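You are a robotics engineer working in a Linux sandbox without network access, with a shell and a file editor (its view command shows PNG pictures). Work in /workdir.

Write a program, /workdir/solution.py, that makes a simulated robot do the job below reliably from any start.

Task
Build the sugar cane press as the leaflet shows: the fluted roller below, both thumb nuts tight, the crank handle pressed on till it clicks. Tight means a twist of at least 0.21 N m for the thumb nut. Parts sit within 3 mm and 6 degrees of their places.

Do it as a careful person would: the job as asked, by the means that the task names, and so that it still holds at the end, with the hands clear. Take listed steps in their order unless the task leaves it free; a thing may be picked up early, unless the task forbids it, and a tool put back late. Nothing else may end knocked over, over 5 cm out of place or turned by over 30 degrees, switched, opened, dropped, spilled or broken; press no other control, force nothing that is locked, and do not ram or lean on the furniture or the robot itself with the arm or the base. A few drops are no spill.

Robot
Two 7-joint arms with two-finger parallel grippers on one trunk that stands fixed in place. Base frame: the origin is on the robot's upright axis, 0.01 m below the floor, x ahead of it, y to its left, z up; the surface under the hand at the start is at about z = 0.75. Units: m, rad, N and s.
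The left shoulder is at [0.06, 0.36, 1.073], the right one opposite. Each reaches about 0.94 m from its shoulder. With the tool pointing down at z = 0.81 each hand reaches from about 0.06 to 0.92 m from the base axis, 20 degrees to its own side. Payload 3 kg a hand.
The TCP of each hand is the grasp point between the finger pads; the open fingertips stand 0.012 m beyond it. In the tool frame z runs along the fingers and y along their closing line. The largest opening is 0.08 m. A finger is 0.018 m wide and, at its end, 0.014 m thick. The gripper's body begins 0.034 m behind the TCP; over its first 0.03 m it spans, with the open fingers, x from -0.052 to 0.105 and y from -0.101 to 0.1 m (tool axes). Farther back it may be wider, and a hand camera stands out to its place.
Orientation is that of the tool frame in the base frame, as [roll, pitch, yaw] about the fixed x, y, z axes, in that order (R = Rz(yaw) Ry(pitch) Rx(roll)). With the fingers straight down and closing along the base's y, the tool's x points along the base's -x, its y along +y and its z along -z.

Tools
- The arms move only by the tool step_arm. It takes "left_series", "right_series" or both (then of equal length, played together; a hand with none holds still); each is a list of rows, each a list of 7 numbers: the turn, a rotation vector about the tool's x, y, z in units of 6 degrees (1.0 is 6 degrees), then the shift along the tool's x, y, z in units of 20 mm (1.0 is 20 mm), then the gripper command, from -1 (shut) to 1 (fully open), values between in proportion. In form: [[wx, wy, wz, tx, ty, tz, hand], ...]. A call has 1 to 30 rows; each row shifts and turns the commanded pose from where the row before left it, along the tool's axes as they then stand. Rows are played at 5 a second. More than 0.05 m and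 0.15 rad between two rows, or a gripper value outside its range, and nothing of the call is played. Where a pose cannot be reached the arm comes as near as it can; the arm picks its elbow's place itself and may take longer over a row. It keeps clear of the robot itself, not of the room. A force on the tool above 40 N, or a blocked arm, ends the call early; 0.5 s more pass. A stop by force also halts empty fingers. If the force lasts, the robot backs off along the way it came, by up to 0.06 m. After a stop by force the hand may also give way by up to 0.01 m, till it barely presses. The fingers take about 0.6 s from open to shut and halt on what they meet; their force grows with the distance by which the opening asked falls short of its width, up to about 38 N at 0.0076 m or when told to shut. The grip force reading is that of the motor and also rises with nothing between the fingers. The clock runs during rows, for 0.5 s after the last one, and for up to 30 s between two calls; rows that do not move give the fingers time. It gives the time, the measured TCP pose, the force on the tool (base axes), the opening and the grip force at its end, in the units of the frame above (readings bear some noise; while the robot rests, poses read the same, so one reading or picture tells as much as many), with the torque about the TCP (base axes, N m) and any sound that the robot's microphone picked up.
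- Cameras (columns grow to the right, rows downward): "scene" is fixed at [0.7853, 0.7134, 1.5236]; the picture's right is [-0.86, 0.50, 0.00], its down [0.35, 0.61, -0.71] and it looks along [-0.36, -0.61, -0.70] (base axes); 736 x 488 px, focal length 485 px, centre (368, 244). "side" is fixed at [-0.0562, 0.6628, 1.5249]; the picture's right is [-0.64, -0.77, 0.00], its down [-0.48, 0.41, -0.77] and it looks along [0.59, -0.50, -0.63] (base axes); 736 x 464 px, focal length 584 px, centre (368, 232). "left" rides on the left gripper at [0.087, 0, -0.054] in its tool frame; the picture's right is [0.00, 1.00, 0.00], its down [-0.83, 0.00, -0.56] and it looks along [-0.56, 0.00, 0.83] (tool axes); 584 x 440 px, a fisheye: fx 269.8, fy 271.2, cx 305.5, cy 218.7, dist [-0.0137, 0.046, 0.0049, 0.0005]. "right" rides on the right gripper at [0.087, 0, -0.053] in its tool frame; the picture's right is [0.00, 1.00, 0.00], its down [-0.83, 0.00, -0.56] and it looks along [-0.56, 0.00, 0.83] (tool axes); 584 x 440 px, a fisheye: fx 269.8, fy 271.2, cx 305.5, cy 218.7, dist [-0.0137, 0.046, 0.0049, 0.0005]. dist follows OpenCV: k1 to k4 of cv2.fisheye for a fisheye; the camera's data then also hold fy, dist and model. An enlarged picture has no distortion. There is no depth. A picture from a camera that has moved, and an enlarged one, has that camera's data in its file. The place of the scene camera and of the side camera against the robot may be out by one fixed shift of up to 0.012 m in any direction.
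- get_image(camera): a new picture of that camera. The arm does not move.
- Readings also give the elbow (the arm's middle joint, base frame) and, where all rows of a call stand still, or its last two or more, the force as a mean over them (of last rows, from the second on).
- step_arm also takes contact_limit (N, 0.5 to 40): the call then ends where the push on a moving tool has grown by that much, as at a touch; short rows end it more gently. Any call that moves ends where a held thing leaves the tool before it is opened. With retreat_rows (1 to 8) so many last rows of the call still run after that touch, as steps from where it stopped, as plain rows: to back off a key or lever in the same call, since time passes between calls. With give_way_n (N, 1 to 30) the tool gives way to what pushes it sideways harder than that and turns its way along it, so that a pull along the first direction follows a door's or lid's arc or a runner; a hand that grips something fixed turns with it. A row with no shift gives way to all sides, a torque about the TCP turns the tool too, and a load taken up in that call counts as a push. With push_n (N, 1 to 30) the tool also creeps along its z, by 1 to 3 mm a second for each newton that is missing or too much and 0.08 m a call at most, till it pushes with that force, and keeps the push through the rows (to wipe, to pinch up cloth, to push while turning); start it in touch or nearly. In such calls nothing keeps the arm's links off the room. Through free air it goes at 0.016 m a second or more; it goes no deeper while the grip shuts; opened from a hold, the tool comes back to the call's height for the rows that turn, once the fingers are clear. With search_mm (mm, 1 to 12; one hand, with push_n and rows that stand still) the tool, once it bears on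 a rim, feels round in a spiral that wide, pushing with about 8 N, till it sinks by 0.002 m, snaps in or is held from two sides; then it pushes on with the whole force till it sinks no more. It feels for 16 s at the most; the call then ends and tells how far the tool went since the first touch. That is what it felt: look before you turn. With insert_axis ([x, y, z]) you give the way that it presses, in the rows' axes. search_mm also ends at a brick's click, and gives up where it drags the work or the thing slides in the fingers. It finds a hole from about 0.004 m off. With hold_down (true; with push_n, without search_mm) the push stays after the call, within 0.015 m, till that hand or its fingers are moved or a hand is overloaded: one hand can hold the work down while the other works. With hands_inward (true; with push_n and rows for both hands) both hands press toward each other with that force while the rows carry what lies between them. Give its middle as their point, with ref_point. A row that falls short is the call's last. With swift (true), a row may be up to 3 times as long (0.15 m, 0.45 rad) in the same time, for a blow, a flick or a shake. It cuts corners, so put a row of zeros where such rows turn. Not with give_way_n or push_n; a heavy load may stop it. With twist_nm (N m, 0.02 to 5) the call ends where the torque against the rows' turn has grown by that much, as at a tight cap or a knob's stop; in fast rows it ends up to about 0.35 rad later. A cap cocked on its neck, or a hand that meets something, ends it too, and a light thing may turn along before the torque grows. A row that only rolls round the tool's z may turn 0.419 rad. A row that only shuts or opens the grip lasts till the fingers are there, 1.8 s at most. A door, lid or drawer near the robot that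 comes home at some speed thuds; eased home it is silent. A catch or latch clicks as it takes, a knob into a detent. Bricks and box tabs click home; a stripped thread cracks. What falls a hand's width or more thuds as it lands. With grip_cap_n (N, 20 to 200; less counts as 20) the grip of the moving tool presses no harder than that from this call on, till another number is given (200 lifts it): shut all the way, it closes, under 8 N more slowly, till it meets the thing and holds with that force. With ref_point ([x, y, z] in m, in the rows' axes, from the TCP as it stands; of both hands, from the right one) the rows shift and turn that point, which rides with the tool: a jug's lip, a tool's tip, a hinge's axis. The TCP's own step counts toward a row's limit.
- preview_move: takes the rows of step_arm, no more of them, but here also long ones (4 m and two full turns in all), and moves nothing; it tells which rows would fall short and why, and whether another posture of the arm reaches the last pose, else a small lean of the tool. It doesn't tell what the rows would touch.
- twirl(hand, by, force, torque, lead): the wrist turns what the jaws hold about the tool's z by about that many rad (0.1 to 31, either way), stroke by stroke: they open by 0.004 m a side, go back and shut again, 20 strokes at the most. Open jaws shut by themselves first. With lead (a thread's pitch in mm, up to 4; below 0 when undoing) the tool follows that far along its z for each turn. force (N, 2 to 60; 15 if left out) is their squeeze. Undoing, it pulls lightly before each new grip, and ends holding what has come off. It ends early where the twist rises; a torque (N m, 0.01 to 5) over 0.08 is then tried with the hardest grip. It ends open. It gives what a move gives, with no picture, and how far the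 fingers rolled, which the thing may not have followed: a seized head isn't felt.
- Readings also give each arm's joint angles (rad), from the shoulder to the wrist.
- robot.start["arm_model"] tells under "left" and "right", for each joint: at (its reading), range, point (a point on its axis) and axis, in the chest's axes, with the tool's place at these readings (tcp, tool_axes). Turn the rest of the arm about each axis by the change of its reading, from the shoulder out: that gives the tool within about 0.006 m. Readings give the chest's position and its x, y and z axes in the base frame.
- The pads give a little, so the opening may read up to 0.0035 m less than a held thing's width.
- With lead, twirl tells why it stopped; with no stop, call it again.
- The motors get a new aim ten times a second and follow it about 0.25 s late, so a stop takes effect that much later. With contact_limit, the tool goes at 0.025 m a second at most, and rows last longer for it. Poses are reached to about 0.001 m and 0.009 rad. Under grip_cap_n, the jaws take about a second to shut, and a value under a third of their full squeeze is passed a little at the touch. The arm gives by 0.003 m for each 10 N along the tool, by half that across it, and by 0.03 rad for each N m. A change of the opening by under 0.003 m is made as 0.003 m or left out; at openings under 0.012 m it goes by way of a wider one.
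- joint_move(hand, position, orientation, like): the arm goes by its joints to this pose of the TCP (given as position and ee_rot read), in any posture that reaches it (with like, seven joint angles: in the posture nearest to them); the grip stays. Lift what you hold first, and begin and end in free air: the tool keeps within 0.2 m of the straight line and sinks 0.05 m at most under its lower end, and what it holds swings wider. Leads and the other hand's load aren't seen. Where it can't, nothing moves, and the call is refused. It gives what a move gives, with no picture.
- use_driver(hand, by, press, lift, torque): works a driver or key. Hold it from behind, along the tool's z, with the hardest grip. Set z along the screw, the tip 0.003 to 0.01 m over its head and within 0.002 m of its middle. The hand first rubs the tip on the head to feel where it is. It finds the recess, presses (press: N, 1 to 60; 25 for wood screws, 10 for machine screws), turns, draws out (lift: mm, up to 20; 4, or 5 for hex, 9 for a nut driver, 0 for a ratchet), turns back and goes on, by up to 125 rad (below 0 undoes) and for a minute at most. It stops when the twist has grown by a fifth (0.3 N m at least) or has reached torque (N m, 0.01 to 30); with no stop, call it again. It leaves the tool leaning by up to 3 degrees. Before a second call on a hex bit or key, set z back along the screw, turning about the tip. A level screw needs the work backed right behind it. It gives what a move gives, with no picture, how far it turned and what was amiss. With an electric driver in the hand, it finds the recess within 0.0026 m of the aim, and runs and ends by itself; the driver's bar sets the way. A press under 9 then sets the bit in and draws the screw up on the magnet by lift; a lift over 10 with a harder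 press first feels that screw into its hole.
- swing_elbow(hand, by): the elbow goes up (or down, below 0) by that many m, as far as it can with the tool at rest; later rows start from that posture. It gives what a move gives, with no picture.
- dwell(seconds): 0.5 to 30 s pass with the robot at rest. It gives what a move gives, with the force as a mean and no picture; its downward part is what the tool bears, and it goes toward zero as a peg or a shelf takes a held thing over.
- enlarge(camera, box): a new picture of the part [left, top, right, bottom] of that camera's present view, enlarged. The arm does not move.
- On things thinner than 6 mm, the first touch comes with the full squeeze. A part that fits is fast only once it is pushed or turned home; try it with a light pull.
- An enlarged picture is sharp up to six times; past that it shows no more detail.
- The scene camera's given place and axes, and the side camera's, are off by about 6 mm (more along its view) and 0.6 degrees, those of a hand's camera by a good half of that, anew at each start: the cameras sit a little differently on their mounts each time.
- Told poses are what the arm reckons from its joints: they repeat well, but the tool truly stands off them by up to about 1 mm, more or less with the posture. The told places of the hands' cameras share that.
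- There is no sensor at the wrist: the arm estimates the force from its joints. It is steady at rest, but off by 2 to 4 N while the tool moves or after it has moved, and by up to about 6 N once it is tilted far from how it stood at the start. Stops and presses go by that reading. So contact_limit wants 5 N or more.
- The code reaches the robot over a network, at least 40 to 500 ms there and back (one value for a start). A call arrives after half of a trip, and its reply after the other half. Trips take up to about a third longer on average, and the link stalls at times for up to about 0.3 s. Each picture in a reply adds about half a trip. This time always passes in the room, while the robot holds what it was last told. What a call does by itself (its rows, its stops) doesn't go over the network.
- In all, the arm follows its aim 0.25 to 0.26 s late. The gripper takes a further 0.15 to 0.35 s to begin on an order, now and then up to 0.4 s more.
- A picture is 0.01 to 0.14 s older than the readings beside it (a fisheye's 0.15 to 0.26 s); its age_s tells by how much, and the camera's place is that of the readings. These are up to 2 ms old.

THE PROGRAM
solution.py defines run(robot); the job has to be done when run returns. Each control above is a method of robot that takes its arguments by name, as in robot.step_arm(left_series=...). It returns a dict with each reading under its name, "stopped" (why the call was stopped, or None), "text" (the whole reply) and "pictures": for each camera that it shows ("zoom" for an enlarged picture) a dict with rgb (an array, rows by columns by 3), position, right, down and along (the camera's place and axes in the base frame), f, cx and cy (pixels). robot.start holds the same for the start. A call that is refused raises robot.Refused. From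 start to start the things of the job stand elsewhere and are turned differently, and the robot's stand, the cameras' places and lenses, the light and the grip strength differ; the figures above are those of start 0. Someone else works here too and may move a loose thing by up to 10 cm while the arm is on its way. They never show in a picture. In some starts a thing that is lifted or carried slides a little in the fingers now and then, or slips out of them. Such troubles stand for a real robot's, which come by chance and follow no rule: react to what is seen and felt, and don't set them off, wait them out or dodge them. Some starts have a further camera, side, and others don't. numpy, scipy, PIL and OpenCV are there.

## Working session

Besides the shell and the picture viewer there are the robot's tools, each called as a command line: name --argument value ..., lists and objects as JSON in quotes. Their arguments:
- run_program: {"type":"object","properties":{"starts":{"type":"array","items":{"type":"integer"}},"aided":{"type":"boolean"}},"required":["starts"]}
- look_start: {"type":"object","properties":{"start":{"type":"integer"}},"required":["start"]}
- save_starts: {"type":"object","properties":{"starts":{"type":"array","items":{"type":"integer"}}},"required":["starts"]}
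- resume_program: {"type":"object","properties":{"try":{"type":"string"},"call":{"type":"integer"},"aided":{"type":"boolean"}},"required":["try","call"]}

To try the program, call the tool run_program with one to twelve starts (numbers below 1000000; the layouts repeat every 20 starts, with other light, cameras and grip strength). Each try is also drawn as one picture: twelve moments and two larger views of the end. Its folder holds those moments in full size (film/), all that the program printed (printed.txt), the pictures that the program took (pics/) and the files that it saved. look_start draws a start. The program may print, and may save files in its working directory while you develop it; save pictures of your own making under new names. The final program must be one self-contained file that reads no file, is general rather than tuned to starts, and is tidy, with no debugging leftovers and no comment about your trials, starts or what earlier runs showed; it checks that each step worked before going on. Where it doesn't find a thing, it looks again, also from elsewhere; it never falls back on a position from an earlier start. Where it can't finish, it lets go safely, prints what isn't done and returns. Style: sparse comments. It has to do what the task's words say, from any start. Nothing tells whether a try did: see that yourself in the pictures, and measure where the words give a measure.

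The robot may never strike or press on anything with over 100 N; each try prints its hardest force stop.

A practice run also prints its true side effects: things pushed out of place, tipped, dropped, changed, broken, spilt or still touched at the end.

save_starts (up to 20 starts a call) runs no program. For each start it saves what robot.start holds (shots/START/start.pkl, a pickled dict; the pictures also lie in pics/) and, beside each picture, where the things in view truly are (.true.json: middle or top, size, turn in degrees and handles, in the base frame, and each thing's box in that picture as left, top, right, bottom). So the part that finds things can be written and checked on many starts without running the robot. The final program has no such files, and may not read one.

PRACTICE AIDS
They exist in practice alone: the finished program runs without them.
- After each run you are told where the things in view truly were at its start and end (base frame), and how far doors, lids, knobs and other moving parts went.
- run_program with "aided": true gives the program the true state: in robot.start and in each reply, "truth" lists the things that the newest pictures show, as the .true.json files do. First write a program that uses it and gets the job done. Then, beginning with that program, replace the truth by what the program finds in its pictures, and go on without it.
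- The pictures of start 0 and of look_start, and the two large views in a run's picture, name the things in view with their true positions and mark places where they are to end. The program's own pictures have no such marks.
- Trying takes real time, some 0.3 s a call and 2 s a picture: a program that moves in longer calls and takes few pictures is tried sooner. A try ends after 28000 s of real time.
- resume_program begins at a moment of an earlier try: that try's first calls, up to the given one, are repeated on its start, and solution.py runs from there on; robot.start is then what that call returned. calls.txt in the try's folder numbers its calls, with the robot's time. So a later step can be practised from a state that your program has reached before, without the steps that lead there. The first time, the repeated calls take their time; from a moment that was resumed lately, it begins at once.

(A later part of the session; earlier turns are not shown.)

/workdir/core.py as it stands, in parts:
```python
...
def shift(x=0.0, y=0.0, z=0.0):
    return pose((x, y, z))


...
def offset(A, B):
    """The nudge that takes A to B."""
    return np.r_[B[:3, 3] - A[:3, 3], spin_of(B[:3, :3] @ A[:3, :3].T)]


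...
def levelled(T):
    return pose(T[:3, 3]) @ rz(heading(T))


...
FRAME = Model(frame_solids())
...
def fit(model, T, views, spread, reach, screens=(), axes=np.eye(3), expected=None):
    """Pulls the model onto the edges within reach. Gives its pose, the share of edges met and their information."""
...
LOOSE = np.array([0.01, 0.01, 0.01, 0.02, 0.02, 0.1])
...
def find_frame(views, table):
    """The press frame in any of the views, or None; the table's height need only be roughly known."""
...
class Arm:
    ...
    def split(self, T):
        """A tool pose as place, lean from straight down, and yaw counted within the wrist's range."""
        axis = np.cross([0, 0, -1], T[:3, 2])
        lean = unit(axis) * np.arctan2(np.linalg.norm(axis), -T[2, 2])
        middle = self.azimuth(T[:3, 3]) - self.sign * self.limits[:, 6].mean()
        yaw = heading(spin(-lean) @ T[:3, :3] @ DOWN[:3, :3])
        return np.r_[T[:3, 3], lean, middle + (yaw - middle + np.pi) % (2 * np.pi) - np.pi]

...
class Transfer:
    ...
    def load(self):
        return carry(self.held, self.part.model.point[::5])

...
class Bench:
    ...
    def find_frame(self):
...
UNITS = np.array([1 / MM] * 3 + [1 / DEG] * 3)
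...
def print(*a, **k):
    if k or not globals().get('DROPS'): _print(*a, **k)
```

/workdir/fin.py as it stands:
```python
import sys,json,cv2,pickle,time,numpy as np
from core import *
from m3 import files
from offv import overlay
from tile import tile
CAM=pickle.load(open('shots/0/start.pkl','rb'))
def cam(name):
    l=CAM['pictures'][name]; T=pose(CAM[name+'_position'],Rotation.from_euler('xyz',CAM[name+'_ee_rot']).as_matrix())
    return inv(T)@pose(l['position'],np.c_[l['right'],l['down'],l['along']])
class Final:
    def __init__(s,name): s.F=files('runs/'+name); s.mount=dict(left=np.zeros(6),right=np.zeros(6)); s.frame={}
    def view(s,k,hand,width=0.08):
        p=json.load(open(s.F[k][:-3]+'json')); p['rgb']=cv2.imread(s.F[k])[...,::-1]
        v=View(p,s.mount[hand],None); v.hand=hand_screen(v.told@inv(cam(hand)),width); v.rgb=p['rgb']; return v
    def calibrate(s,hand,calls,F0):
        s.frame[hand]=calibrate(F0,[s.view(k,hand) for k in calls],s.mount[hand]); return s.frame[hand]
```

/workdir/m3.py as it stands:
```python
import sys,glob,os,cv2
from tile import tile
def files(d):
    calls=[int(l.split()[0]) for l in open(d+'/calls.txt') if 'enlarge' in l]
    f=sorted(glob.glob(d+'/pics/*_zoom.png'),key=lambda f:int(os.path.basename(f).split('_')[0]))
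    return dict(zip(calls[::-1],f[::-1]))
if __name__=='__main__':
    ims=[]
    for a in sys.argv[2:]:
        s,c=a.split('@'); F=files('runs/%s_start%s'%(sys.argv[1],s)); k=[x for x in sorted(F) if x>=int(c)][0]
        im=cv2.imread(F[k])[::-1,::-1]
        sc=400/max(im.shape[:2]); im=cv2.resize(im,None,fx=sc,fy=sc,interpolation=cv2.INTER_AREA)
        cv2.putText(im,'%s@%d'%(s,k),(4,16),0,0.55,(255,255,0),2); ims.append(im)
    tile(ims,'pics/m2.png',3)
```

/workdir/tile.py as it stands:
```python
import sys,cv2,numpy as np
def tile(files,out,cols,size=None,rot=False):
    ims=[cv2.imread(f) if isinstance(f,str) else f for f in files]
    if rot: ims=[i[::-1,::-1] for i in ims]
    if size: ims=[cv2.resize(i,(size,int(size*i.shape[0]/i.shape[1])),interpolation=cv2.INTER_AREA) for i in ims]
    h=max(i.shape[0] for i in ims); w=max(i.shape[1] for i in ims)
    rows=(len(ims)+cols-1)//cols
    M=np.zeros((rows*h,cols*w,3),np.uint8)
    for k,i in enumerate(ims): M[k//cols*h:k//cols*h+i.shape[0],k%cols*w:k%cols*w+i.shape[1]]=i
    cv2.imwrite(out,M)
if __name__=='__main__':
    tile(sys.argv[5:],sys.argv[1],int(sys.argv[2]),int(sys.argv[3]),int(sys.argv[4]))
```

```bash
cd /workdir && ls -d runs/0[45][148]_start3* | tr '\n' ' '; cat > t48.py <<'EOF'
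from fin import *
import glob
for name in sys.argv[1:]:
    d='runs/'+name
    R=Final(d[5:]); ks=sorted(R.F)
    calls=[l.split() for l in open(d+'/calls.txt')]
    jm=[int(c[0]) for c in calls if c[3]=='joint_move' and int(c[0])>10][0]
    F=find_frame([R.view(ks[0],'right')],0.75).T
    F=levelled(calibrate(F,[R.view(k,'right') for k in [k for k in ks if k<jm][1:-4]],R.mount['right']))
    cs=[k for k in ks if k>jm][:6]
    V=[R.view(k,'left') for k in cs]
    print(name,cs,[json.load(open(R.F[k][:-3]+'json')).get('age_s') for k in cs], [round(float(calls[k-1][1])-float(calls[k-2][1]),1) for k in cs])
    for out in (None,0,1,2,3):
        R.mount['left'][:]=0
        G=calibrate(F,[v for i,v in enumerate(V) if i!=out],R.mount['left'])
        res=[offset(G@shift(z=.07),fit(FRAME,G,[v],LOOSE,0.005)[0]@shift(z=.07))*UNITS for v in V]
        print(' ',out,(offset(F,G)*UNITS)[:3].round(1),'res',*[r[:3].round(1) for r in res])
EOF
python3 t48.py 058_start335 044_start318 044_start317 058_start332; cat runs/058_start335/pics/*_zoom.json | head -40
```

```text
runs/044_start310 runs/044_start311 runs/044_start312 runs/044_start313 runs/044_start314 runs/044_start315 runs/044_start316 runs/044_start317 runs/044_start318 runs/044_start319 runs/051_start320 runs/051_start321 runs/051_start322 runs/051_start323 runs/051_start324 runs/051_start325 runs/051_start326 runs/051_start327 runs/051_start328 runs/051_start329 runs/054_start329 runs/058_start330 runs/058_start331 runs/058_start332 runs/058_start333 runs/058_start334 runs/058_start335 runs/058_start336 runs/058_start337 runs/058_start338 runs/058_start339 058_start335 [33, 36, 39, 42, 45, 48] [0.184, 0.194, 0.188, 0.207, 0.209, 0.177] [0.1, 0.1, 0.1, 0.2, 0.1, 0.1]
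  None [1.8 0.1 3.2] res [ 0.5  0.4 -1.3] [-0.4  0.2 -1. ] [ 0.3 -0.8  0.6] [-0.9 -0.3  0.9] [ 0.3 -0.5  0.2] [-0.2  0.3 -0.1]
  0 [ 1.6 -0.1  3.7] res [ 0.8  0.4 -1.8] [-0.3  0.2 -1.4] [ 0.5 -0.7  0.2] [-0.7 -0.1  0.5] [ 0.4 -0.6 -0.4] [-0.1  0.4 -0.4]
  1 [ 1.2 -1.3  4.4] res [ 0.2  0.6 -1.5] [-1.2  1.8 -1.4] [-0.4 -0.1  0.4] [-0.3 -0.3  0.8] [ 0.2 -0.5 -0.1] [-0.1  0.3 -0.3]
  2 [1.6 0.3 1.1] res [ 0.4  0.5 -1. ] [-0.4 -0.2 -0.6] [ 0.8 -1.4  1. ] [-0.5 -0.5  1.3] [ 0.1 -0.2  0.6] [-0.3  0.2  0.2]
  3 [2.6 1.  4.1] res [ 0.2  0.4 -0.7] [-0.1 -0.1 -0.6] [-0.4 -0.2  0.8] [-2.6 -0.3  1.3] [ 0.4 -0.5  0.4] [-0.4  0.2  0.2]
044_start318 [32, 35, 38, 41, 44, 47] [0.246, 0.228, 0.221, 0.236, 0.244, 0.248] [0.2, 0.2, 0.2, 0.1, 0.2, 0.2]
  None [ 0.8  0.6 -0.1] res [-0.1  0.8 -1.8] [-0.2 -0.2 -0.9] [ 0.5 -0.2 -0.1] [-0.3 -0.   0.9] [-0.  -0.7  0.8] [0.2 0.2 1.3]
  0 [ 0.8  0.5 -0.8] res [-0.3  1.  -2.1] [-0.3 -0.1 -1.2] [ 0.5 -0.3 -0.4] [-0.3  0.   0.6] [-0.2 -0.   0.7] [0.1 0.4 1.1]
  1 [0.9 0.3 0.2] res [-0.2  0.7 -2.1] [-0.5 -0.  -1.2] [ 0.4 -0.2 -0.3] [-0.2  0.   0.6] [-0.1 -0.7  0.6] [0.2 0.2 1. ]
  2 [ 0.7  0.7 -1.1] res [-0.1  0.8 -1.8] [-0.1 -0.4 -1. ] [ 0.8 -0.5 -0.1] [-0.  -0.1  0.9] [-0.1 -0.4  0.9] [0.2 0.3 1.3]
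  3 [ 1.1  0.9 -0. ] res [-0.3  0.9 -1.3] [-0.1 -0.2 -0.5] [0.2 0.1 0.3] [-0.9  0.   1.3] [ 0.1 -0.6  0.9] [0.2 0.3 1.6]
044_start317 [32, 35, 38, 41, 44, 47] [0.19, 0.177, 0.187, 0.174, 0.205, 0.191] [0.2, 0.2, 0.2, 0.2, 0.1, 0.3]
  None [0.4 0.5 1.5] res [-0.3  0.1 -1.1] [-0.   0.  -0.2] [0.3 0.1 0.1] [-0.2  0.   0.5] [-0.2 -0.2  0.6] [0.4 0.2 1.2]
  0 [0.4 0.4 1. ] res [-0.5  0.3 -1.4] [-0.1 -0.  -0.4] [ 0.3 -0.  -0.1] [-0.2  0.   0.2] [-0.3  0.1  0.3] [0.3 0.1 1. ]
  1 [0.3 0.6 1.6] res [-0.3  0.1 -1.2] [ 0.   0.1 -0.2] [0.3 0.2 0. ] [-0.2 -0.   0.5] [-0.2 -0.2  0.5] [0.4 0.2 1. ]
  2 [0.3 0.5 1.3] res [-0.2  0.2 -1.1] [ 0.1 -0.  -0.1] [0.4 0.1 0.1] [-0.1  0.1  0.6] [-0.2 -0.2  0.7] [0.4 0.2 1.3]
  3 [0.6 0.7 1.7] res [-0.3  0.1 -0.9] [ 0. -0.  0.] [0.1 0.3 0.3] [-0.6  0.1  0.7] [-0.1 -0.2  0.6] [0.4 0.2 1.4]
058_start332 [32, 35, 38, 41, 44, 47] [0.185, 0.169, 0.183, 0.177, 0.179, 0.161] [0.0, 0.0, 0.0, 0.0, 0.0, 0.1]
  None [-0.1 -0.5  0.7] res [-0.7 -0.1  0.1] [0.1 0.1 0.3] [ 0.5  0.2 -0.2] [ 0.1  0.2 -0.4] [ 0.1 -0.2 -0.3] [ 0.2 -0.1  0.8]
  0 [ 0.  -0.4  0.2] res [-1.  -0.   0.2] [-0.1  0.2  0.3] [ 0.3  0.1 -0.1] [-0.   0.1 -0.3] [-0.1  0.  -0.1] [ 0.1 -0.2  0.8]
  1 [-0.2 -0.4  0.8] res [-0.7 -0.1  0.2] [0.2 0.3 0.3] [ 0.5  0.3 -0.1] [ 0.1  0.1 -0.3] [ 0.1 -0.3 -0.2] [ 0.2 -0.1  0.6]
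  2 [-0.2 -0.5  0.7] res [-0.6 -0.   0.1] [0.3 0.1 0.2] [ 0.7  0.3 -0.2] [ 0.2  0.3 -0.4] [ 0.1 -0.3 -0.3] [ 0.2 -0.   0.8]
  3 [ 0.2 -0.5  1.1] res [-0.7 -0.1 -0. ] [0.  0.  0.2] [ 0.4  0.3 -0.2] [-0.1  0.5 -0.5] [ 0.1 -0.3 -0.4] [0.2 0.  0.6]
{"position": [0.5501, -0.1004, 1.2101], "right": [-0.467, 0.8842, -0.0002], "down": [0.854, 0.451, 0.2594], "along": [0.2295, 0.121, -0.9658], "f": 470.1, "cx": 291.8, "cy": 448.0, "age_s": 0.232}{"position": [0.4179, -0.1976, 1.172], "right": [-0.4173, 0.9087, -0.0002], "down": [0.8374, 0.3847, 0.3883], "along": [0.353, 0.1619, -0.9215], "f": 851.5, "cx": 282.2, "cy": 553.9, "age_s": 0.221}{"position": [0.3087, -0.0656, 1.1201], "right": [0.5788, 0.8155, 0.0018], "down": [0.5543, -0.3951, 0.7325], "along": [0.5981, -0.423, -0.6807], "f": 701.2, "cx": 306.7, "cy": 543.0, "age_s": 0.231}{"position": [0.2885, -0.2549, 1.1203], "right": [-0.4101, 0.912, -0.0005], "down": [0.6222, 0.28, 0.7311], "along": [0.6669, 0.2995, -0.6823], "f": 682.7, "cx": 274.3, "cy": 512.5, "age_s": 0.206}{"position": [0.4454, -0.3664, 1.1207], "right": [-0.9955, 0.0948, 0.0028], "down": [0.0668, 0.6801, 0.73], "along": [0.0673, 0.727, -0.6834], "f": 700.4, "cx": 298.1, "cy": 489.9, "age_s": 0.225}{"position": [0.3385, -0.2056, 1.1938], "right": [-0.4776, 0.8786, -0.0045], "down": [0.8471, 0.462, 0.2626], "along": [0.2327, 0.1216, -0.9649], "f": 470.1, "cx": 291.8, "cy": 448.0, "age_s": 0.205}{"position": [0.5796, -0.2194, 1.1947], "right": [-0.2639, 0.9646, 0.0013], "down": [0.9334, 0.2551, 0.2525], "along": [0.2432, 0.0678, -0.9676], "f": 470.1, "cx": 291.8, "cy": 448.0, "age_s": 0.23}{"position": [0.5634, -0.4793, 1.1939], "right": [0.2269, 0.9739, 0.0017], "down": [0.9386, -0.2192, 0.2665], "along": [0.26, -0.0589, -0.9638], "f": 470.1, "cx": 291.8, "cy":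 448.0, "age_s": 0.233}{"position": [0.3244, -0.4641, 1.1952], "right": [0.3721, 0.9282, -0.0005], "down": [0.897, -0.3594, 0.2574], "along": [0.2387, -0.0962, -0.9663], "f": 470.1, "cx": 291.8, "cy": 448.0, "age_s": 0.232}{"position": [0.4316, -0.1339, 1.1691], "right": [0.7957, 0.6057, 0.0003], "down": [0.5558, -0.7303, 0.3971], "along": [0.2407, -0.3159, -0.9178], "f": 813.1, "cx": 297.3, "cy": 558.3, "age_s": 0.184}{"position": [0.5364, 0.0032, 1.1151], "right": [0.9211, -0.3894, -0.0011], "down": [-0.2631, -0.6246, 0.7354], "along": [-0.287, -0.677, -0.6777], "f": 663.0, "cx": 316.4, "cy": 496.8, "age_s": 0.194}{"position": [0.3223, 0.0131, 1.0853], "right": [0.8023, 0.597, 0.0011], "down": [0.3423, -0.4615, 0.8184], "along": [0.4891, -0.6562, -0.5747], "f": 638.8, "cx": 290.4, "cy": 522.4, "age_s": 0.188}{"position": [0.2714, -0.1964, 1.115], "right": [-0.1192, 0.9929, -0.0017], "down": [0.6762, 0.0824, 0.7322], "along": [0.727, 0.0861, -0.6812], "f": 774.2, "cx": 274.1, "cy": 529.8, "age_s": 0.207}{"position": [0.3533, 0.0137, 1.1984], "right": [0.7588, 0.6514, 0.0018], "down": [0.628, -0.7321, 0.2638], "along": [0.1732, -0.1991, -0.9646], "f": 470.1, "cx": 291.8, "cy": 448.0, "age_s": 0.209}{"position": [0.5411, 0.0354, 1.1929], "right": [0.5633, 0.8263, 0.0033], "down": [0.7612, -0.5204, 0.3871], "along": [0.3216, -0.2155, -0.922], "f": 470.1, "cx": 291.8, "cy": 448.0, "age_s": 0.177}{"position": [0.6066, 0.2391, 1.199], "right": [0.2098, 0.9778, 0.0009], "down": [0.9445, -0.2028, 0.2584], "along": [0.2528, -0.0534, -0.966], "f": 470.1, "cx": 291.8, "cy": 448.0, "age_s": 0.182}{"position": [0.3673, 0.255, 1.1981], "right": [0.328, 0.9447, -0.0041], "down": [0.9116, -0.3154, 0.2636], "along": [0.2478, -0.0902, -0.9646], "f": 470.1, "cx": 291.8, "cy": 448.0, "age_s":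 0.208}{"position": [0.5225, 0.0009, 1.0656], "right": [0.6128, 0.7903, 0.0026], "down": [0.7636, -0.5928, 0.2562], "along": [0.204, -0.155, -0.9666], "f": 773.8, "cx": 306.3, "cy": 506.7, "age_s": 0.194}{"position": [0.4013, -0.0138, 1.0402], "right": [-0.1262, 0.992, -0.0064], "down": [0.7728, 0.1024, 0.6264], "along": [0.622, 0.0741, -0.7795], "f": 773.8, "cx": 299.1, "cy": 506.6, "age_s": 0.191}{"position": [0.5066, 0.1222, 1.0404], "right": [0.9912, 0.1326, -0.0003], "down": [0.1034, -0.7717, 0.6275], "along": [0.083, -0.622, -0.7786], "f": 773.8, "cx": 302.7, "cy": 508.2, "age_s": 0.179}{"position": [0.2978, -0.2421, 1.0465], "right": [0.9306, 0.366, 0.0045], "down": [0.3516, -0.8973, 0.2666], "along": [0.1016, -0.2465, -0.9638], "f": 846.9, "cx": 301.6, "cy": 529.0, "age_s": 0.206}{"position": [0.1883, -0.1947, 1.0228], "right": [0.3987, 0.9171, -0.0008], "down": [0.7154, -0.3105, 0.6259], "along": [0.5738, -0.2501, -0.78], "f": 848.1, "cx": 305.2, "cy": 527.4, "age_s": 0.199}{"position": [0.3483, -0.1318, 1.0223], "right": [0.9185, -0.3953, 0.0063], "down": [-0.312, -0.7147, 0.6259], "along": [-0.243, -0.577, -0.7798], "f": 848.1, "cx": 309.1, "cy": 526.0, "age_s": 0.2}{"position": [0.6271, 0.1725, 0.9027], "right": [0.775, 0.632, -0.0024], "down": [0.5231, -0.6392, 0.5637], "along": [0.3547, -0.4382, -0.8259], "f": 552.0, "cx": 211.6, "cy": 321.0, "age_s": 0.206}{"position": [0.5969, 0.1454, 0.8686], "right": [0.7744, 0.6326, 0.0013], "down": [0.5196, -0.6374, 0.569], "along": [0.3608, -0.44, -0.8223], "f": 500.8, "cx": 82.4, "cy": 267.1, "age_s": 0.192}{"position": [0.267, -0.0619, 0.8479], "right": [0.9982, -0.0603, 0.0023], "down": [-0.051, -0.8232, 0.5655], "along": [-0.0322, -0.5646, -0.8248], "f": 447.6, "cx": 136.1, "cy": 134.6, "age_s": 0.18}{"position":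 [0.2669, -0.0619, 0.848], "right": [0.9982, -0.0604, 0.0023], "down": [-0.0511, -0.8232, 0.5655], "along": [-0.0322, -0.5646, -0.8248], "f": 333.0, "cx": 155.9, "cy": 254.2, "age_s": 0.194}{"position": [0.5964, 0.1461, 0.8454], "right": [0.784, 0.6208, 0.0015], "down": [0.511, -0.6467, 0.5663], "along": [0.3525, -0.4432, -0.8242], "f": 448.4, "cx": 134.5, "cy": 131.8, "age_s": 0.197}{"position": [0.6411, 0.1567, 0.9131], "right": [0.7778, 0.6285, -0.0009], "down": [0.5564, -0.6879, 0.4661], "along": [0.2924, -0.363, -0.8848], "f": 534.3, "cx": 218.6, "cy": 308.1, "age_s": 0.234}{"position": [0.6546, 0.1295, 1.1546], "right": [0.3624, 0.932, 0.0013], "down": [0.8568, -0.3337, 0.3931], "along": [0.3668, -0.1413, -0.9195], "f": 470.1, "cx": 291.8, "cy": 448.0, "age_s": 0.187}{"position": [0.5599, 0.0444, 1.1253], "right": [-0.4037, 0.9149, -0.0026], "down": [0.7133, 0.3167, 0.6253], "along": [0.5729, 0.2506, -0.7804], "f": 470.1, "cx": 291.8, "cy": 448.0, "age_s": 0.204}{"position": [0.6407, 0.2577, 1.1241], "right": [0.9133, 0.4073, 0.0057], "down": [0.3143, -0.7139, 0.6258], "along": [0.2589, -0.5698, -0.78], "f": 470.1, "cx": 291.8, "cy": 448.0, "age_s": 0.182}{"position": [0.6699, 0.128, 1.0497], "right": [0.353, 0.9356, -0.0027], "down": [0.8606, -0.3237, 0.3933], "along": [0.367, -0.1411, -0.9194], "f": 565.4, "cx": 297.7, "cy": 453.2, "age_s": 0.179}{"position": [0.5975, 0.0637, 1.0266], "right": [-0.4104, 0.9119, -0.0024], "down": [0.7111, 0.3217, 0.6252], "along": [0.5709, 0.2548, -0.7805], "f": 566.4, "cx": 300.6, "cy": 449.5, "age_s": 0.195}{"position": [0.6591, 0.2244, 1.0267], "right": [0.9115, 0.4114, 0.0007], "down": [0.3198, -0.7097, 0.6278], "along": [0.2587, -0.572, -0.7784], "f": 566.4, "cx": 300.6, "cy": 450.7, "age_s": 0.183}{"position": [0.6267, 0.1746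, 0.9026], "right": [0.774, 0.6333, 0.0025], "down": [0.5214, -0.6395, 0.565], "along": [0.3595, -0.436, -0.8251], "f": 554.4, "cx": 215.4, "cy": 326.0, "age_s": 0.184}{"position": [0.5954, 0.1496, 0.8686], "right": [0.774, 0.6332, 0.0023], "down": [0.5213, -0.6393, 0.5653], "along": [0.3594, -0.4363, -0.8249], "f": 502.2, "cx": 80.6, "cy": 263.2, "age_s": 0.18}{"position": [0.2647, -0.0629, 0.8455], "right": [0.9985, -0.0556, -0.0011], "down": [-0.0452, -0.8217, 0.5681], "along": [-0.0325, -0.5672, -0.8229], "f": 447.6, "cx": 136.1, "cy": 135.6, "age_s": 0.193}{"position": [0.2647, -0.0629, 0.8455], "right": [0.9985, -0.0555, -0.0012], "down": [-0.0451, -0.8217, 0.5681], "along": [-0.0325, -0.5671, -0.8229], "f": 329.5, "cx": 157.5, "cy": 257.8, "age_s": 0.184}{"position": [0.4026, -0.0726, 0.8401], "right": [0.998, -0.0618, 0.012], "down": [-0.0582, -0.8323, 0.5514], "along": [-0.024, -0.5509, -0.8342], "f": 447.6, "cx": 136.1, "cy": 135.6, "age_s": 0.209}{"position": [0.4027, -0.0726, 0.8401], "right": [0.998, -0.0614, 0.0122], "down": [-0.058, -0.8324, 0.5512], "along": [-0.0237, -0.5508, -0.8342], "f": 326.0, "cx": 182.2, "cy": 261.2, "age_s": 0.177}{"position": [0.4043, -0.0699, 1.0035], "right": [0.9977, -0.0682, 0.0023], "down": [-0.0579, -0.8284, 0.5572], "along": [-0.0361, -0.556, -0.8304], "f": 738.5, "cx": 91.9, "cy": 464.0, "age_s": 0.184}{"position": [0.3507, -0.3062, 0.8894], "right": [0.999, 0.0455, 0.0035], "down": [0.0276, -0.6637, 0.7475], "along": [0.0364, -0.7466, -0.6643], "f": 474.7, "cx": 146.8, "cy": 471.3, "age_s": 0.198}{"position": [0.3917, -0.3041, 0.8559], "right": [0.999, 0.045, -0.0047], "down": [0.0335, -0.6665, 0.7448], "along": [0.0304, -0.7441, -0.6674], "f": 420.8, "cx": 304.8, "cy": 417.4, "age_s": 0.191}{"position": [0.4683, -0.0834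, 0.947], "right": [0.9986, -0.0531, 0.0016], "down": [-0.0368, -0.6701, 0.7413], "along": [-0.0383, -0.7404, -0.6711], "f": 304.8, "cx": 326.4, "cy": 303.0, "age_s": 0.203}{"position": [0.4684, -0.0834, 0.947], "right": [0.9986, -0.0529, 0.0014], "down": [-0.0365, -0.6701, 0.7414], "along": [-0.0383, -0.7404, -0.6711], "f": 326.2, "cx": 298.0, "cy": 322.7, "age_s": 0.194}{"position": [0.4659, -0.0856, 0.8697], "right": [0.9979, -0.0639, 0.0143], "down": [-0.053, -0.6621, 0.7475], "along": [-0.0383, -0.7467, -0.6641], "f": 298.7, "cx": 322.5, "cy": 296.5, "age_s": 0.198}{"position": [0.4659, -0.0855, 0.8697], "right": [0.9979, -0.0636, 0.014], "down": [-0.0527, -0.6621, 0.7475], "along": [-0.0383, -0.7466, -0.6641], "f": 292.9, "cx": 291.8, "cy": 292.3, "age_s": 0.189}{"position": [0.4659, -0.0848, 0.8682], "right": [0.9986, -0.0516, 0.0062], "down": [-0.0389, -0.6646, 0.7463], "along": [-0.0344, -0.7454, -0.6657], "f": 300.9, "cx": 321.8, "cy": 298.7, "age_s": 0.209}{"position": [0.4659, -0.0848, 0.8682], "right": [0.9986, -0.0517, 0.0062], "down": [-0.039, -0.6645, 0.7463], "along": [-0.0344, -0.7455, -0.6656], "f": 292.9, "cx": 291.8, "cy": 292.3, "age_s": 0.203}{"position": [0.4662, -0.0843, 0.9795], "right": [0.9981, -0.0601, 0.0094], "down": [-0.0471, -0.666, 0.7444], "along": [-0.0384, -0.7435, -0.6676], "f": 512.4, "cx": 303.4, "cy": 508.7, "age_s": 0.184}{"position": [0.2914, 0.0199, 0.9456], "right": [0.2837, 0.9589, -0.0027], "down": [0.8984, -0.2648, 0.3504], "along": [0.3353, -0.1018, -0.9366], "f": 1367.5, "cx": 626.2, "cy": 273.5, "age_s": 0.185}{"position": [0.2828, -0.0194, 0.9135], "right": [0.2766, 0.9609, 0.0018], "down": [0.9026, -0.2604, 0.3429], "along": [0.33, -0.0933, -0.9394], "f": 1103.6, "cx": 322.7, "cy": 181.9, "age_s": 0.2}{"position": [0.5367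, -0.1098, 1.0592], "right": [-0.0568, -0.9983, 0.0091], "down": [-0.9399, 0.0565, 0.3365], "along": [-0.3366, 0.0106, -0.9416], "f": 622.5, "cx": 320.3, "cy": 76.0, "age_s": 0.194}{"position": [0.5368, -0.1097, 1.0591], "right": [-0.0545, -0.9984, 0.0089], "down": [-0.94, 0.0544, 0.3367], "along": [-0.3367, 0.0101, -0.9415], "f": 510.3, "cx": 150.3, "cy": 222.2, "age_s": 0.198}{"position": [0.5376, -0.1112, 1.0225], "right": [-0.0531, -0.9986, -0.001], "down": [-0.9298, 0.0491, 0.3647], "along": [-0.3642, 0.0204, -0.9311], "f": 642.7, "cx": 317.8, "cy": 91.0, "age_s": 0.183}{"position": [0.5375, -0.1112, 1.0225], "right": [-0.0533, -0.9986, -0.0008], "down": [-0.9297, 0.0493, 0.3648], "along": [-0.3643, 0.0203, -0.9311], "f": 456.7, "cx": 127.5, "cy": 249.1, "age_s": 0.197}{"position": [0.5373, -0.1112, 1.0205], "right": [-0.0541, -0.9985, 0.0002], "down": [-0.9298, 0.0504, 0.3646], "along": [-0.3642, 0.0195, -0.9312], "f": 1051.3, "cx": 314.9, "cy< truncated 9490 characters >3], "along": [0.3137, -0.1618, -0.9356], "f": 1511.5, "cx": 657.5, "cy": 277.8, "age_s": 0.188}{"position": [0.2724, 0.0342, 0.8924], "right": [0.4619, 0.887, -0.0027], "down": [0.8327, -0.4326, 0.3456], "along": [0.3054, -0.1618, -0.9384], "f": 1246.2, "cx": 326.4, "cy": 172.0, "age_s": 0.205}{"position": [0.3877, -0.2323, 1.0323], "right": [0.0539, 0.9985, -0.0039], "down": [0.9371, -0.0493, 0.3455], "along": [0.3448, -0.0222, -0.9384], "f": 722.4, "cx": 323.8, "cy": 59.9, "age_s": 0.194}{"position": [0.3877, -0.2324, 1.0324], "right": [0.0538, 0.9985, -0.0039], "down": [0.9371, -0.0492, 0.3455], "along": [0.3448, -0.0222, -0.9384], "f": 466.3, "cx": 125.0, "cy": 249.3, "age_s": 0.188}{"position": [0.3888, -0.2339, 0.9985], "right": [0.0722, 0.9974, 0.0079], "down": [0.9376, -0.0707, 0.3404], "along":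 [0.3401, -0.0171, -0.9402], "f": 719.2, "cx": 322.1, "cy": 62.3, "age_s": 0.186}{"position": [0.3888, -0.2338, 0.9984], "right": [0.0722, 0.9974, 0.0081], "down": [0.9377, -0.0707, 0.3403], "along": [0.34, -0.0169, -0.9402], "f": 461.5, "cx": 123.7, "cy": 254.4, "age_s": 0.19}{"position": [0.3878, -0.2344, 1.0354], "right": [0.0674, 0.9977, 0.0062], "down": [0.9372, -0.0654, 0.3426], "along": [0.3422, -0.0172, -0.9394], "f": 1036.6, "cx": 319.4, "cy": 216.9, "age_s": 0.2}{"position": [0.5231, 0.0394, 0.9065], "right": [-0.01, -0.9999, -0.0008], "down": [-0.8275, 0.0078, 0.5615], "along": [-0.5614, 0.0063, -0.8275], "f": 562.6, "cx": 479.7, "cy": 426.2, "age_s": 0.227}{"position": [0.5223, 0.0805, 0.8694], "right": [-0.0094, -0.9999, 0.0094], "down": [-0.8304, 0.0131, 0.557], "along": [-0.5571, -0.0025, -0.8305], "f": 493.0, "cx": 312.1, "cy": 371.4, "age_s": 0.217}{"position": [0.4543, -0.259, 1.0091], "right": [-0.9987, 0.0502, -0.0068], "down": [0.0379, 0.83, 0.5565], "along": [0.0336, 0.5556, -0.8308], "f": 330.8, "cx": 314.2, "cy": 303.3, "age_s": 0.215}{"position": [0.4543, -0.259, 1.0091], "right": [-0.9987, 0.05, -0.0067], "down": [0.0378, 0.83, 0.5565], "along": [0.0334, 0.5555, -0.8308], "f": 381.2, "cx": 315.4, "cy": 296.8, "age_s": 0.216}{"position": [0.4554, -0.2584, 0.9971], "right": [-0.9984, 0.0577, 0.0031], "down": [0.0496, 0.8283, 0.5582], "along": [0.0297, 0.5574, -0.8297], "f": 334.6, "cx": 316.2, "cy": 300.0, "age_s": 0.214}{"position": [0.4554, -0.2584, 0.9971], "right": [-0.9984, 0.0578, 0.0031], "down": [0.0497, 0.8283, 0.5582], "along": [0.0297, 0.5574, -0.8297], "f": 378.2, "cx": 319.4, "cy": 299.1, "age_s": 0.228}{"position": [0.4554, -0.2587, 1.0225], "right": [-0.9983, 0.058, 0.0073], "down": [0.0521, 0.8265, 0.5605], "along": [0.0265, 0.5599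, -0.8281], "f": 430.3, "cx": 313.4, "cy": 374.1, "age_s": 0.21}{"position": [0.5622, -0.222, 0.9047], "right": [0.5845, 0.8114, 0.0019], "down": [0.72, -0.5197, 0.4599], "along": [0.3742, -0.2674, -0.888], "f": 1601.5, "cx": 717.8, "cy": 286.7, "age_s": 0.208}{"position": [0.5359, -0.2504, 0.8701], "right": [0.5899, 0.8075, 0.0013], "down": [0.7172, -0.5248, 0.4585], "along": [0.3709, -0.2696, -0.8887], "f": 1334.3, "cx": 332.2, "cy": 129.3, "age_s": 0.227}{"position": [0.4085, -0.078, 0.9257], "right": [-0.6686, 0.7436, -0.0033], "down": [0.726, 0.6538, 0.2135], "along": [0.1609, 0.1404, -0.9769], "f": 1624.1, "cx": 336.9, "cy": 72.6, "age_s": 0.213}{"position": [0.4118, -0.0846, 0.8895], "right": [-0.7536, 0.6573, -0.0022], "down": [0.6418, 0.7366, 0.2133], "along": [0.1418, 0.1594, -0.977], "f": 1370.4, "cx": 328.3, "cy": -11.6, "age_s": 0.229}{"position": [0.4742, 0.066, 0.8731], "right": [0.817, -0.5767, 0.0006], "down": [-0.3541, -0.5008, 0.7898], "along": [-0.4552, -0.6454, -0.6133], "f": 1426.1, "cx": -108.9, "cy": 660.9, "age_s": 0.206}{"position": [0.5173, 0.037, 0.8371], "right": [0.7676, -0.6409, 0.0006], "down": [-0.3933, -0.4703, 0.79], "along": [-0.506, -0.6066, -0.6131], "f": 1230.4, "cx": 329.1, "cy": 385.9, "age_s": 0.202}{"position": [0.6019, -0.0056, 0.8155], "right": [-0.8917, -0.4527, -0.0066], "down": [-0.2834, 0.5468, 0.7879], "along": [-0.3531, 0.7044, -0.6159], "f": 756.6, "cx": 324.0, "cy": 34.2, "age_s": 0.205}{"position": [0.5627, -0.0142, 0.8978], "right": [-0.8894, -0.4573, 0.0026], "down": [-0.3762, 0.7347, 0.5645], "along": [-0.26, 0.501, -0.8255], "f": 1565.8, "cx": 720.6, "cy": 379.0, "age_s": 0.205}{"position": [0.6025, 0.0054, 0.8622], "right": [-0.8526, -0.5225, 0.0035], "down": [-0.4317, 0.7082, 0.5586], "along": [-0.2944, 0.4748,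 -0.8295], "f": 1309.4, "cx": 333.9, "cy": 191.6, "age_s": 0.21}{"position": [0.4787, -0.195, 0.9996], "right": [-0.9985, 0.0543, -0.0078], "down": [0.0408, 0.8288, 0.5581], "along": [0.0368, 0.557, -0.8297], "f": 725.8, "cx": 323.8, "cy": -32.4, "age_s": 0.203}{"position": [0.4787, -0.1949, 0.9997], "right": [-0.9985, 0.0543, -0.0077], "down": [0.0408, 0.8288, 0.5582], "along": [0.0367, 0.557, -0.8297], "f": 343.7, "cx": 192.9, "cy": 341.0, "age_s": 0.217}{"position": [0.4788, -0.1961, 0.9881], "right": [-0.9981, 0.0606, -0.0044], "down": [0.0471, 0.8173, 0.5742], "along": [0.0384, 0.573, -0.8187], "f": 748.1, "cx": 324.5, "cy": -34.9, "age_s": 0.221}{"position": [0.4788, -0.1961, 0.9881], "right": [-0.9981, 0.0606, -0.0043], "down": [0.0472, 0.8173, 0.5741], "along": [0.0383, 0.5729, -0.8187], "f": 348.4, "cx": 198.6, "cy": 345.7, "age_s": 0.202}{"position": [0.4773, -0.1976, 1.0281], "right": [-0.9979, 0.0639, -0.0063], "down": [0.0486, 0.8164, 0.5754], "along": [0.0419, 0.574, -0.8178], "f": 1007.7, "cx": 325.4, "cy": 240.8, "age_s": 0.23}{"position": [0.398, -0.1035, 1.02], "right": [0.0524, 0.9987, 0.0001], "down": [0.8233, -0.0432, 0.5659], "along": [0.5651, -0.0296, -0.8245], "f": 949.4, "cx": 317.9, "cy": 207.8, "age_s": 0.234}{"position": [0.3978, -0.1005, 1.0184], "right": [0.079, 0.9969, -0.0016], "down": [0.8202, -0.064, 0.5686], "along": [0.5667, -0.0462, -0.8227], "f": 940.2, "cx": 323.5, "cy": 202.5, "age_s": 0.222}{"position": [0.5702, -0.2268, 0.924], "right": [0.5814, 0.8136, 0.0003], "down": [0.7804, -0.5578, 0.2824], "along": [0.2299, -0.164, -0.9593], "f": 1634.6, "cx": 696.4, "cy": 151.7, "age_s": 0.232}{"position": [0.548, -0.2579, 0.8894], "right": [0.6055, 0.7958, 0.0004], "down": [0.7637, -0.5812, 0.2809], "along": [0.2238, -0.1698, -0.9598], "f":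 1422.9, "cx": 331.9, "cy": 46.5, "age_s": 0.218}{"position": [0.5886, 0.0226, 0.8679], "right": [-0.8924, -0.4511, 0.0036], "down": [-0.4322, 0.8573, 0.2799], "along": [-0.1293, 0.2483, -0.96], "f": 782.4, "cx": 323.8, "cy": -45.9, "age_s": 0.217}{"position": [0.5313, 0.1732, 0.8973], "right": [0.7469, 0.665, 0.0037], "down": [0.5487, -0.6194, 0.5615], "along": [0.3757, -0.4173, -0.8274], "f": 1561.9, "cx": 726.0, "cy": 378.8, "age_s": 0.212}{"position": [0.5036, 0.1515, 0.8623], "right": [0.819, 0.5738, 0.0003], "down": [0.4753, -0.6787, 0.5599], "along": [0.3215, -0.4584, -0.8286], "f": 1309.4, "cx": 333.9, "cy": 194.4, "age_s": 0.209}{"position": [0.4321, -0.3226, 0.9986], "right": [-0.9987, 0.0494, 0.0011], "down": [0.0416, 0.8292, 0.5574], "along": [0.0266, 0.5567, -0.8303], "f": 717.1, "cx": 325.6, "cy": -39.5, "age_s": 0.216}{"position": [0.432, -0.3226, 0.9986], "right": [-0.9987, 0.0496, 0.0012], "down": [0.0418, 0.8293, 0.5573], "along": [0.0267, 0.5567, -0.8304], "f": 471.9, "cx": 345.1, "cy": 207.4, "age_s": 0.206}{"position": [0.4321, -0.3225, 0.9875], "right": [-0.9988, 0.0492, 0.0016], "down": [0.0417, 0.8292, 0.5574], "along": [0.0261, 0.5568, -0.8303], "f": 712.7, "cx": 323.6, "cy": -36.1, "age_s": 0.206}{"position": [0.432, -0.3226, 0.9875], "right": [-0.9988, 0.0492, 0.0015], "down": [0.0417, 0.8292, 0.5574], "along": [0.0262, 0.5568, -0.8303], "f": 448.1, "cx": 347.2, "cy": 191.6, "age_s": 0.22}{"position": [0.4319, -0.3242, 1.0251], "right": [-0.9987, 0.049, 0.0035], "down": [0.0421, 0.816, 0.5765], "along": [0.0254, 0.576, -0.8171], "f": 983.4, "cx": 326.6, "cy": 233.7, "age_s": 0.214}{"position": [0.5234, -0.2416, 1.021], "right": [-0.0554, -0.9985, 0.0047], "down": [-0.8274, 0.0486, 0.5595], "along": [-0.5589, 0.027, -0.8288], "f": 955.8, "cx": 320.1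, "cy": 207.2, "age_s": 0.205}{"position": [0.5194, -0.2649, 1.0191], "right": [-0.3207, -0.9472, 0.0008], "down": [-0.7866, 0.2669, 0.5569], "along": [-0.5277, 0.178, -0.8306], "f": 938.0, "cx": 319.8, "cy": 194.9, "age_s": 0.203}{"position": [0.5034, 0.2802, 0.9891], "right": [0.8672, -0.498, 0.0048], "down": [-0.4143, -0.7159, 0.562], "along": [-0.2765, -0.4893, -0.8272], "f": 706.3, "cx": 495.6, "cy": 393.5, "age_s": 0.23}{"position": [0.4662, 0.2999, 0.9538], "right": [0.8671, -0.4982, 0.0045], "down": [-0.4141, -0.7158, 0.5622], "along": [-0.2769, -0.4893, -0.827], "f": 597.2, "cx": 313.1, "cy": 325.5, "age_s": 0.204}{"position": [0.4097, -0.2571, 1.0052], "right": [-0.9986, 0.0511, -0.0051], "down": [0.0397, 0.8302, 0.5561], "along": [0.0327, 0.5552, -0.8311], "f": 405.1, "cx": 317.0, "cy": 211.8, "age_s": 0.223}{"position": [0.4098, -0.2571, 1.0053], "right": [-0.9986, 0.0512, -0.0051], "down": [0.0397, 0.8302, 0.5561], "along": [0.0327, 0.5551, -0.8311], "f": 364.4, "cx": 419.2, "cy": 280.8, "age_s": 0.214}{"position": [0.409, -0.255, 0.9925], "right": [-0.9984, 0.0563, -0.0012], "down": [0.0461, 0.8285, 0.5581], "along": [0.0325, 0.5572, -0.8298], "f": 407.0, "cx": 319.1, "cy": 215.0, "age_s": 0.232}{"position": [0.4091, -0.2551, 0.9926], "right": [-0.9984, 0.0564, -0.0011], "down": [0.0463, 0.8286, 0.558], "along": [0.0324, 0.5571, -0.8298], "f": 360.9, "cx": 439.5, "cy": 286.4, "age_s": 0.213}{"position": [0.4092, -0.2554, 1.02], "right": [-0.9985, 0.0553, -0.0014], "down": [0.0451, 0.8301, 0.5558], "along": [0.032, 0.5549, -0.8313], "f": 595.2, "cx": 313.5, "cy": 358.5, "age_s": 0.218}{"position": [0.2281, -0.3451, 0.8964], "right": [0.0024, 1.0, 0.0054], "down": [0.8289, -0.0051, 0.5594], "along": [0.5594, 0.0032, -0.8289], "f": 879.3, "cx": 472.7, "cy": 523.3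, "age_s": 0.198}{"position": [0.2302, -0.3838, 0.8624], "right": [-0.0066, 1.0, -0.0046], "down": [0.8266, 0.008, 0.5628], "along": [0.5628, -0.0001, -0.8266], "f": 659.5, "cx": 218.4, "cy": 411.4, "age_s": 0.197}{"position": [0.5845, 0.1347, 0.8372], "right": [0.0519, 0.9987, 0.0059], "down": [0.825, -0.0462, 0.5632], "along": [0.5627, -0.0243, -0.8263], "f": 375.9, "cx": 209.0, "cy": 264.0, "age_s": 0.181}{"position": [0.625, 0.0408, 0.8952], "right": [-0.9983, 0.0587, 0.0006], "down": [0.0489, 0.8265, 0.5609], "along": [0.0324, 0.56, -0.8279], "f": 889.8, "cx": 417.7, "cy": 283.2, "age_s": 0.23}{"position": [0.6459, 0.1418, 1.1588], "right": [0.3493, 0.937, 0.0027], "down": [0.905, -0.3382, 0.2578], "along": [0.2425, -0.0875, -0.9662], "f": 470.1, "cx": 291.8, "cy": 448.0, "age_s": 0.188}{"position": [0.4985, 0.0749, 1.1227], "right": [-0.415, 0.9098, -0.0048], "down": [0.7056, 0.3253, 0.6295], "along": [0.5743, 0.2579, -0.777], "f": 470.1, "cx": 291.8, "cy": 448.0, "age_s": 0.196}{"position": [0.5783, 0.2893, 1.1249], "right": [0.908, 0.4191, 0.0009], "down": [0.3263, -0.7084, 0.6259], "along": [0.263, -0.568, -0.7799], "f": 470.1, "cx": 291.8, "cy": 448.0, "age_s": 0.201}{"position": [0.6458, 0.1424, 1.0506], "right": [0.3524, 0.9359, -0.0036], "down": [0.9033, -0.3392, 0.2626], "along": [0.2445, -0.0958, -0.9649], "f": 673.2, "cx": 300.1, "cy": 481.9, "age_s": 0.181}{"position": [0.5357, 0.0914, 1.0247], "right": [-0.4165, 0.9091, -0.0046], "down": [0.7055, 0.3263, 0.6291], "along": [0.5735, 0.2587, -0.7773], "f": 673.2, "cx": 300.1, "cy": 481.9, "age_s": 0.183}{"position": [0.5953, 0.2523, 1.0253], "right": [0.906, 0.4232, 0.0008], "down": [0.3293, -0.7061, 0.6269], "along": [0.2659, -0.5678, -0.779], "f": 674.2, "cx": 303.3, "cy": 479.1, "age_s": 0.178}{"position":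 [0.5878, 0.175, 0.9011], "right": [0.056, 0.9985, -0.0011], "down": [0.8402, -0.0465, 0.5402], "along": [0.5393, -0.0312, -0.8415], "f": 898.1, "cx": 473.2, "cy": 514.9, "age_s": 0.201}{"position": [0.5854, 0.1344, 0.8669], "right": [0.055, 0.9985, 0.0017], "down": [0.8447, -0.0475, 0.5332], "along": [0.5325, -0.0279, -0.846], "f": 672.1, "cx": 217.9, "cy": 399.0, "age_s": 0.181}{"position": [0.5844, 0.1346, 0.8395], "right": [0.0492, 0.9988, -0.0023], "down": [0.8289, -0.0395, 0.5579], "along": [0.5572, -0.0295, -0.8299], "f": 373.6, "cx": 210.3, "cy": 263.0, "age_s": 0.199}{"position": [0.625, 0.041, 0.8982], "right": [-0.998, 0.0636, -0.0002], "down": [0.0526, 0.8262, 0.5609], "along": [0.0358, 0.5597, -0.8279], "f": 898.1, "cx": 416.5, "cy": 290.6, "age_s": 0.211}{"position": [0.661, 0.0358, 0.8598], "right": [-0.9974, 0.0732, -0.0021], "down": [0.059, 0.8209, 0.568], "along": [0.0433, 0.5663, -0.823], "f": 786.3, "cx": 190.2, "cy": 190.8, "age_s": 0.21}{"position": [0.5109, -0.4386, 0.8514], "right": [-0.9396, 0.0624, 0.3364], "down": [0.2419, 0.8163, 0.5246], "along": [-0.2419, 0.5743, -0.7821], "f": 472.9, "cx": 214.8, "cy": 59.7, "age_s": 0.217}{"position": [0.5109, -0.4386, 0.8514], "right": [-0.9396, 0.0624, 0.3366], "down": [0.2421, 0.8162, 0.5245], "along": [-0.242, 0.5743, -0.782], "f": 434.7, "cx": 150.9, "cy": 55.3, "age_s": 0.231}{"position": [0.511, -0.427, 0.85], "right": [-0.9377, 0.0609, 0.3422], "down": [0.244, 0.8163, 0.5235], "along": [-0.2474, 0.5744, -0.7803], "f": 474.9, "cx": 213.3, "cy": 57.8, "age_s": 0.215}{"position": [0.5111, -0.4269, 0.85], "right": [-0.9377, 0.0607, 0.3419], "down": [0.2439, 0.8163, 0.5237], "along": [-0.2473, 0.5745, -0.7803], "f": 428.5, "cx": 157.1, "cy": 57.8, "age_s": 0.205}{"position": [0.4446, -0.454, 0.8231], "right":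 [-0.9983, 0.0597, -0.0045], "down": [0.0221, 0.4374, 0.899], "along": [0.0556, 0.8973, -0.4379], "f": 585.8, "cx": 314.7, "cy": 146.6, "age_s": 0.209}{"position": [0.4521, -0.3295, 0.9095], "right": [0.9985, -0.0547, 0.0027], "down": [-0.0544, -0.9963, -0.0664], "along": [0.0064, 0.0662, -0.9978], "f": 440.3, "cx": 296.4, "cy": 436.3, "age_s": 0.221}{"position": [0.4529, -0.3283, 0.9096], "right": [0.9986, -0.0536, 0.0036], "down": [-0.0532, -0.9967, -0.061], "along": [0.0068, 0.0607, -0.9981], "f": 437.7, "cx": 300.9, "cy": 434.9, "age_s": 0.212}{"position": [0.4535, -0.3279, 0.9098], "right": [0.9985, -0.0547, 0.0033], "down": [-0.0544, -0.9966, -0.062], "along": [0.0067, 0.0618, -0.998], "f": 437.2, "cx": 304.3, "cy": 435.1, "age_s": 0.212}{"position": [0.4525, -0.3291, 0.9097], "right": [0.9987, -0.0509, 0.0031], "down": [-0.0506, -0.9966, -0.0646], "along": [0.0064, 0.0644, -0.9979], "f": 440.0, "cx": 298.6, "cy": 436.4, "age_s": 0.205}{"position": [0.4525, -0.3301, 0.9105], "right": [0.9985, -0.0551, 0.0027], "down": [-0.0547, -0.9961, -0.0692], "along": [0.0065, 0.0689, -0.9976], "f": 441.8, "cx": 298.7, "cy": 437.8, "age_s": 0.215}{"position": [0.4536, -0.3293, 0.9091], "right": [0.9985, -0.0561, 0.0022], "down": [-0.0558, -0.9963, -0.0646], "along": [0.0058, 0.0643, -0.9979], "f": 440.0, "cx": 303.3, "cy": 437.8, "age_s": 0.206}{"position": [0.4527, -0.3298, 0.9099], "right": [0.9985, -0.0554, 0.0079], "down": [-0.0548, -0.9963, -0.066], "along": [0.0115, 0.0655, -0.9977], "f": 440.9, "cx": 301.0, "cy": 437.7, "age_s": 0.213}
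```

save_starts --starts '[310,311,312,313,314,315,316,317,318,319,320,321,322,323,324]'

```text
shots/310: start.pkl, pics/000_scene.true.json, pics/000_right.true.json, pics/000_left.true.json, pics/000_side.true.json
shots/311: start.pkl, pics/000_scene.true.json, pics/000_right.true.json, pics/000_left.true.json, pics/000_side.true.json
shots/312: start.pkl, pics/000_scene.true.json, pics/000_right.true.json, pics/000_left.true.json, pics/000_side.true.json
shots/313: start.pkl, pics/000_scene.true.json, pics/000_right.true.json, pics/000_left.true.json, pics/000_side.true.json
shots/314: start.pkl, pics/000_scene.true.json, pics/000_right.true.json, pics/000_left.true.json, pics/000_side.true.json
shots/315: start.pkl, pics/000_scene.true.json, pics/000_right.true.json, pics/000_left.true.json, pics/000_side.true.json
shots/316: start.pkl, pics/000_scene.true.json, pics/000_right.true.json, pics/000_left.true.json, pics/000_side.true.json
shots/317: start.pkl, pics/000_scene.true.json, pics/000_right.true.json, pics/000_left.true.json, pics/000_side.true.json
shots/318: start.pkl, pics/000_scene.true.json, pics/000_right.true.json, pics/000_left.true.json, pics/000_side.true.json
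shots/319: start.pkl, pics/000_scene.true.json, pics/000_right.true.json, pics/000_left.true.json, pics/000_side.true.json
shots/320: start.pkl, pics/000_scene.true.json, pics/000_right.true.json, pics/000_left.true.json, pics/000_side.true.json
shots/321: start.pkl, pics/000_scene.true.json, pics/000_right.true.json, pics/000_left.true.json, pics/000_side.true.json
shots/322: start.pkl, pics/000_scene.true.json, pics/000_right.true.json, pics/000_left.true.json, pics/000_side.true.json
shots/323: start.pkl, pics/000_scene.true.json, pics/000_right.true.json, pics/000_left.true.json, pics/000_side.true.json
shots/324: start.pkl, pics/000_scene.true.json, pics/000_right.true.json, pics/000_left.true.json, pics/000_side.true.json
```

save_starts --starts '[325,326,327,328,329,330,331,332,333,334,335,336,337,338,339]'

```text
shots/325: start.pkl, pics/000_scene.true.json, pics/000_right.true.json, pics/000_left.true.json, pics/000_side.true.json
shots/326: start.pkl, pics/000_scene.true.json, pics/000_right.true.json, pics/000_left.true.json, pics/000_side.true.json
shots/327: start.pkl, pics/000_scene.true.json, pics/000_right.true.json, pics/000_left.true.json, pics/000_side.true.json
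shots/328: start.pkl, pics/000_scene.true.json, pics/000_right.true.json, pics/000_left.true.json, pics/000_side.true.json
shots/329: start.pkl, pics/000_scene.true.json, pics/000_right.true.json, pics/000_left.true.json, pics/000_side.true.json
shots/330: start.pkl, pics/000_scene.true.json, pics/000_right.true.json, pics/000_left.true.json, pics/000_side.true.json
shots/331: start.pkl, pics/000_scene.true.json, pics/000_right.true.json, pics/000_left.true.json, pics/000_side.true.json
shots/332: start.pkl, pics/000_scene.true.json, pics/000_right.true.json, pics/000_left.true.json, pics/000_side.true.json
shots/333: start.pkl, pics/000_scene.true.json, pics/000_right.true.json, pics/000_left.true.json, pics/000_side.true.json
shots/334: start.pkl, pics/000_scene.true.json, pics/000_right.true.json, pics/000_left.true.json, pics/000_side.true.json
shots/335: start.pkl, pics/000_scene.true.json, pics/000_right.true.json, pics/000_left.true.json, pics/000_side.true.json
shots/336: start.pkl, pics/000_scene.true.json, pics/000_right.true.json, pics/000_left.true.json, pics/000_side.true.json
shots/337: start.pkl, pics/000_scene.true.json, pics/000_right.true.json, pics/000_left.true.json, pics/000_side.true.json
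shots/338: start.pkl, pics/000_scene.true.json, pics/000_right.true.json, pics/000_left.true.json, pics/000_side.true.json
shots/339: start.pkl, pics/000_scene.true.json, pics/000_right.true.json, pics/000_left.true.json, pics/000_side.true.json
```

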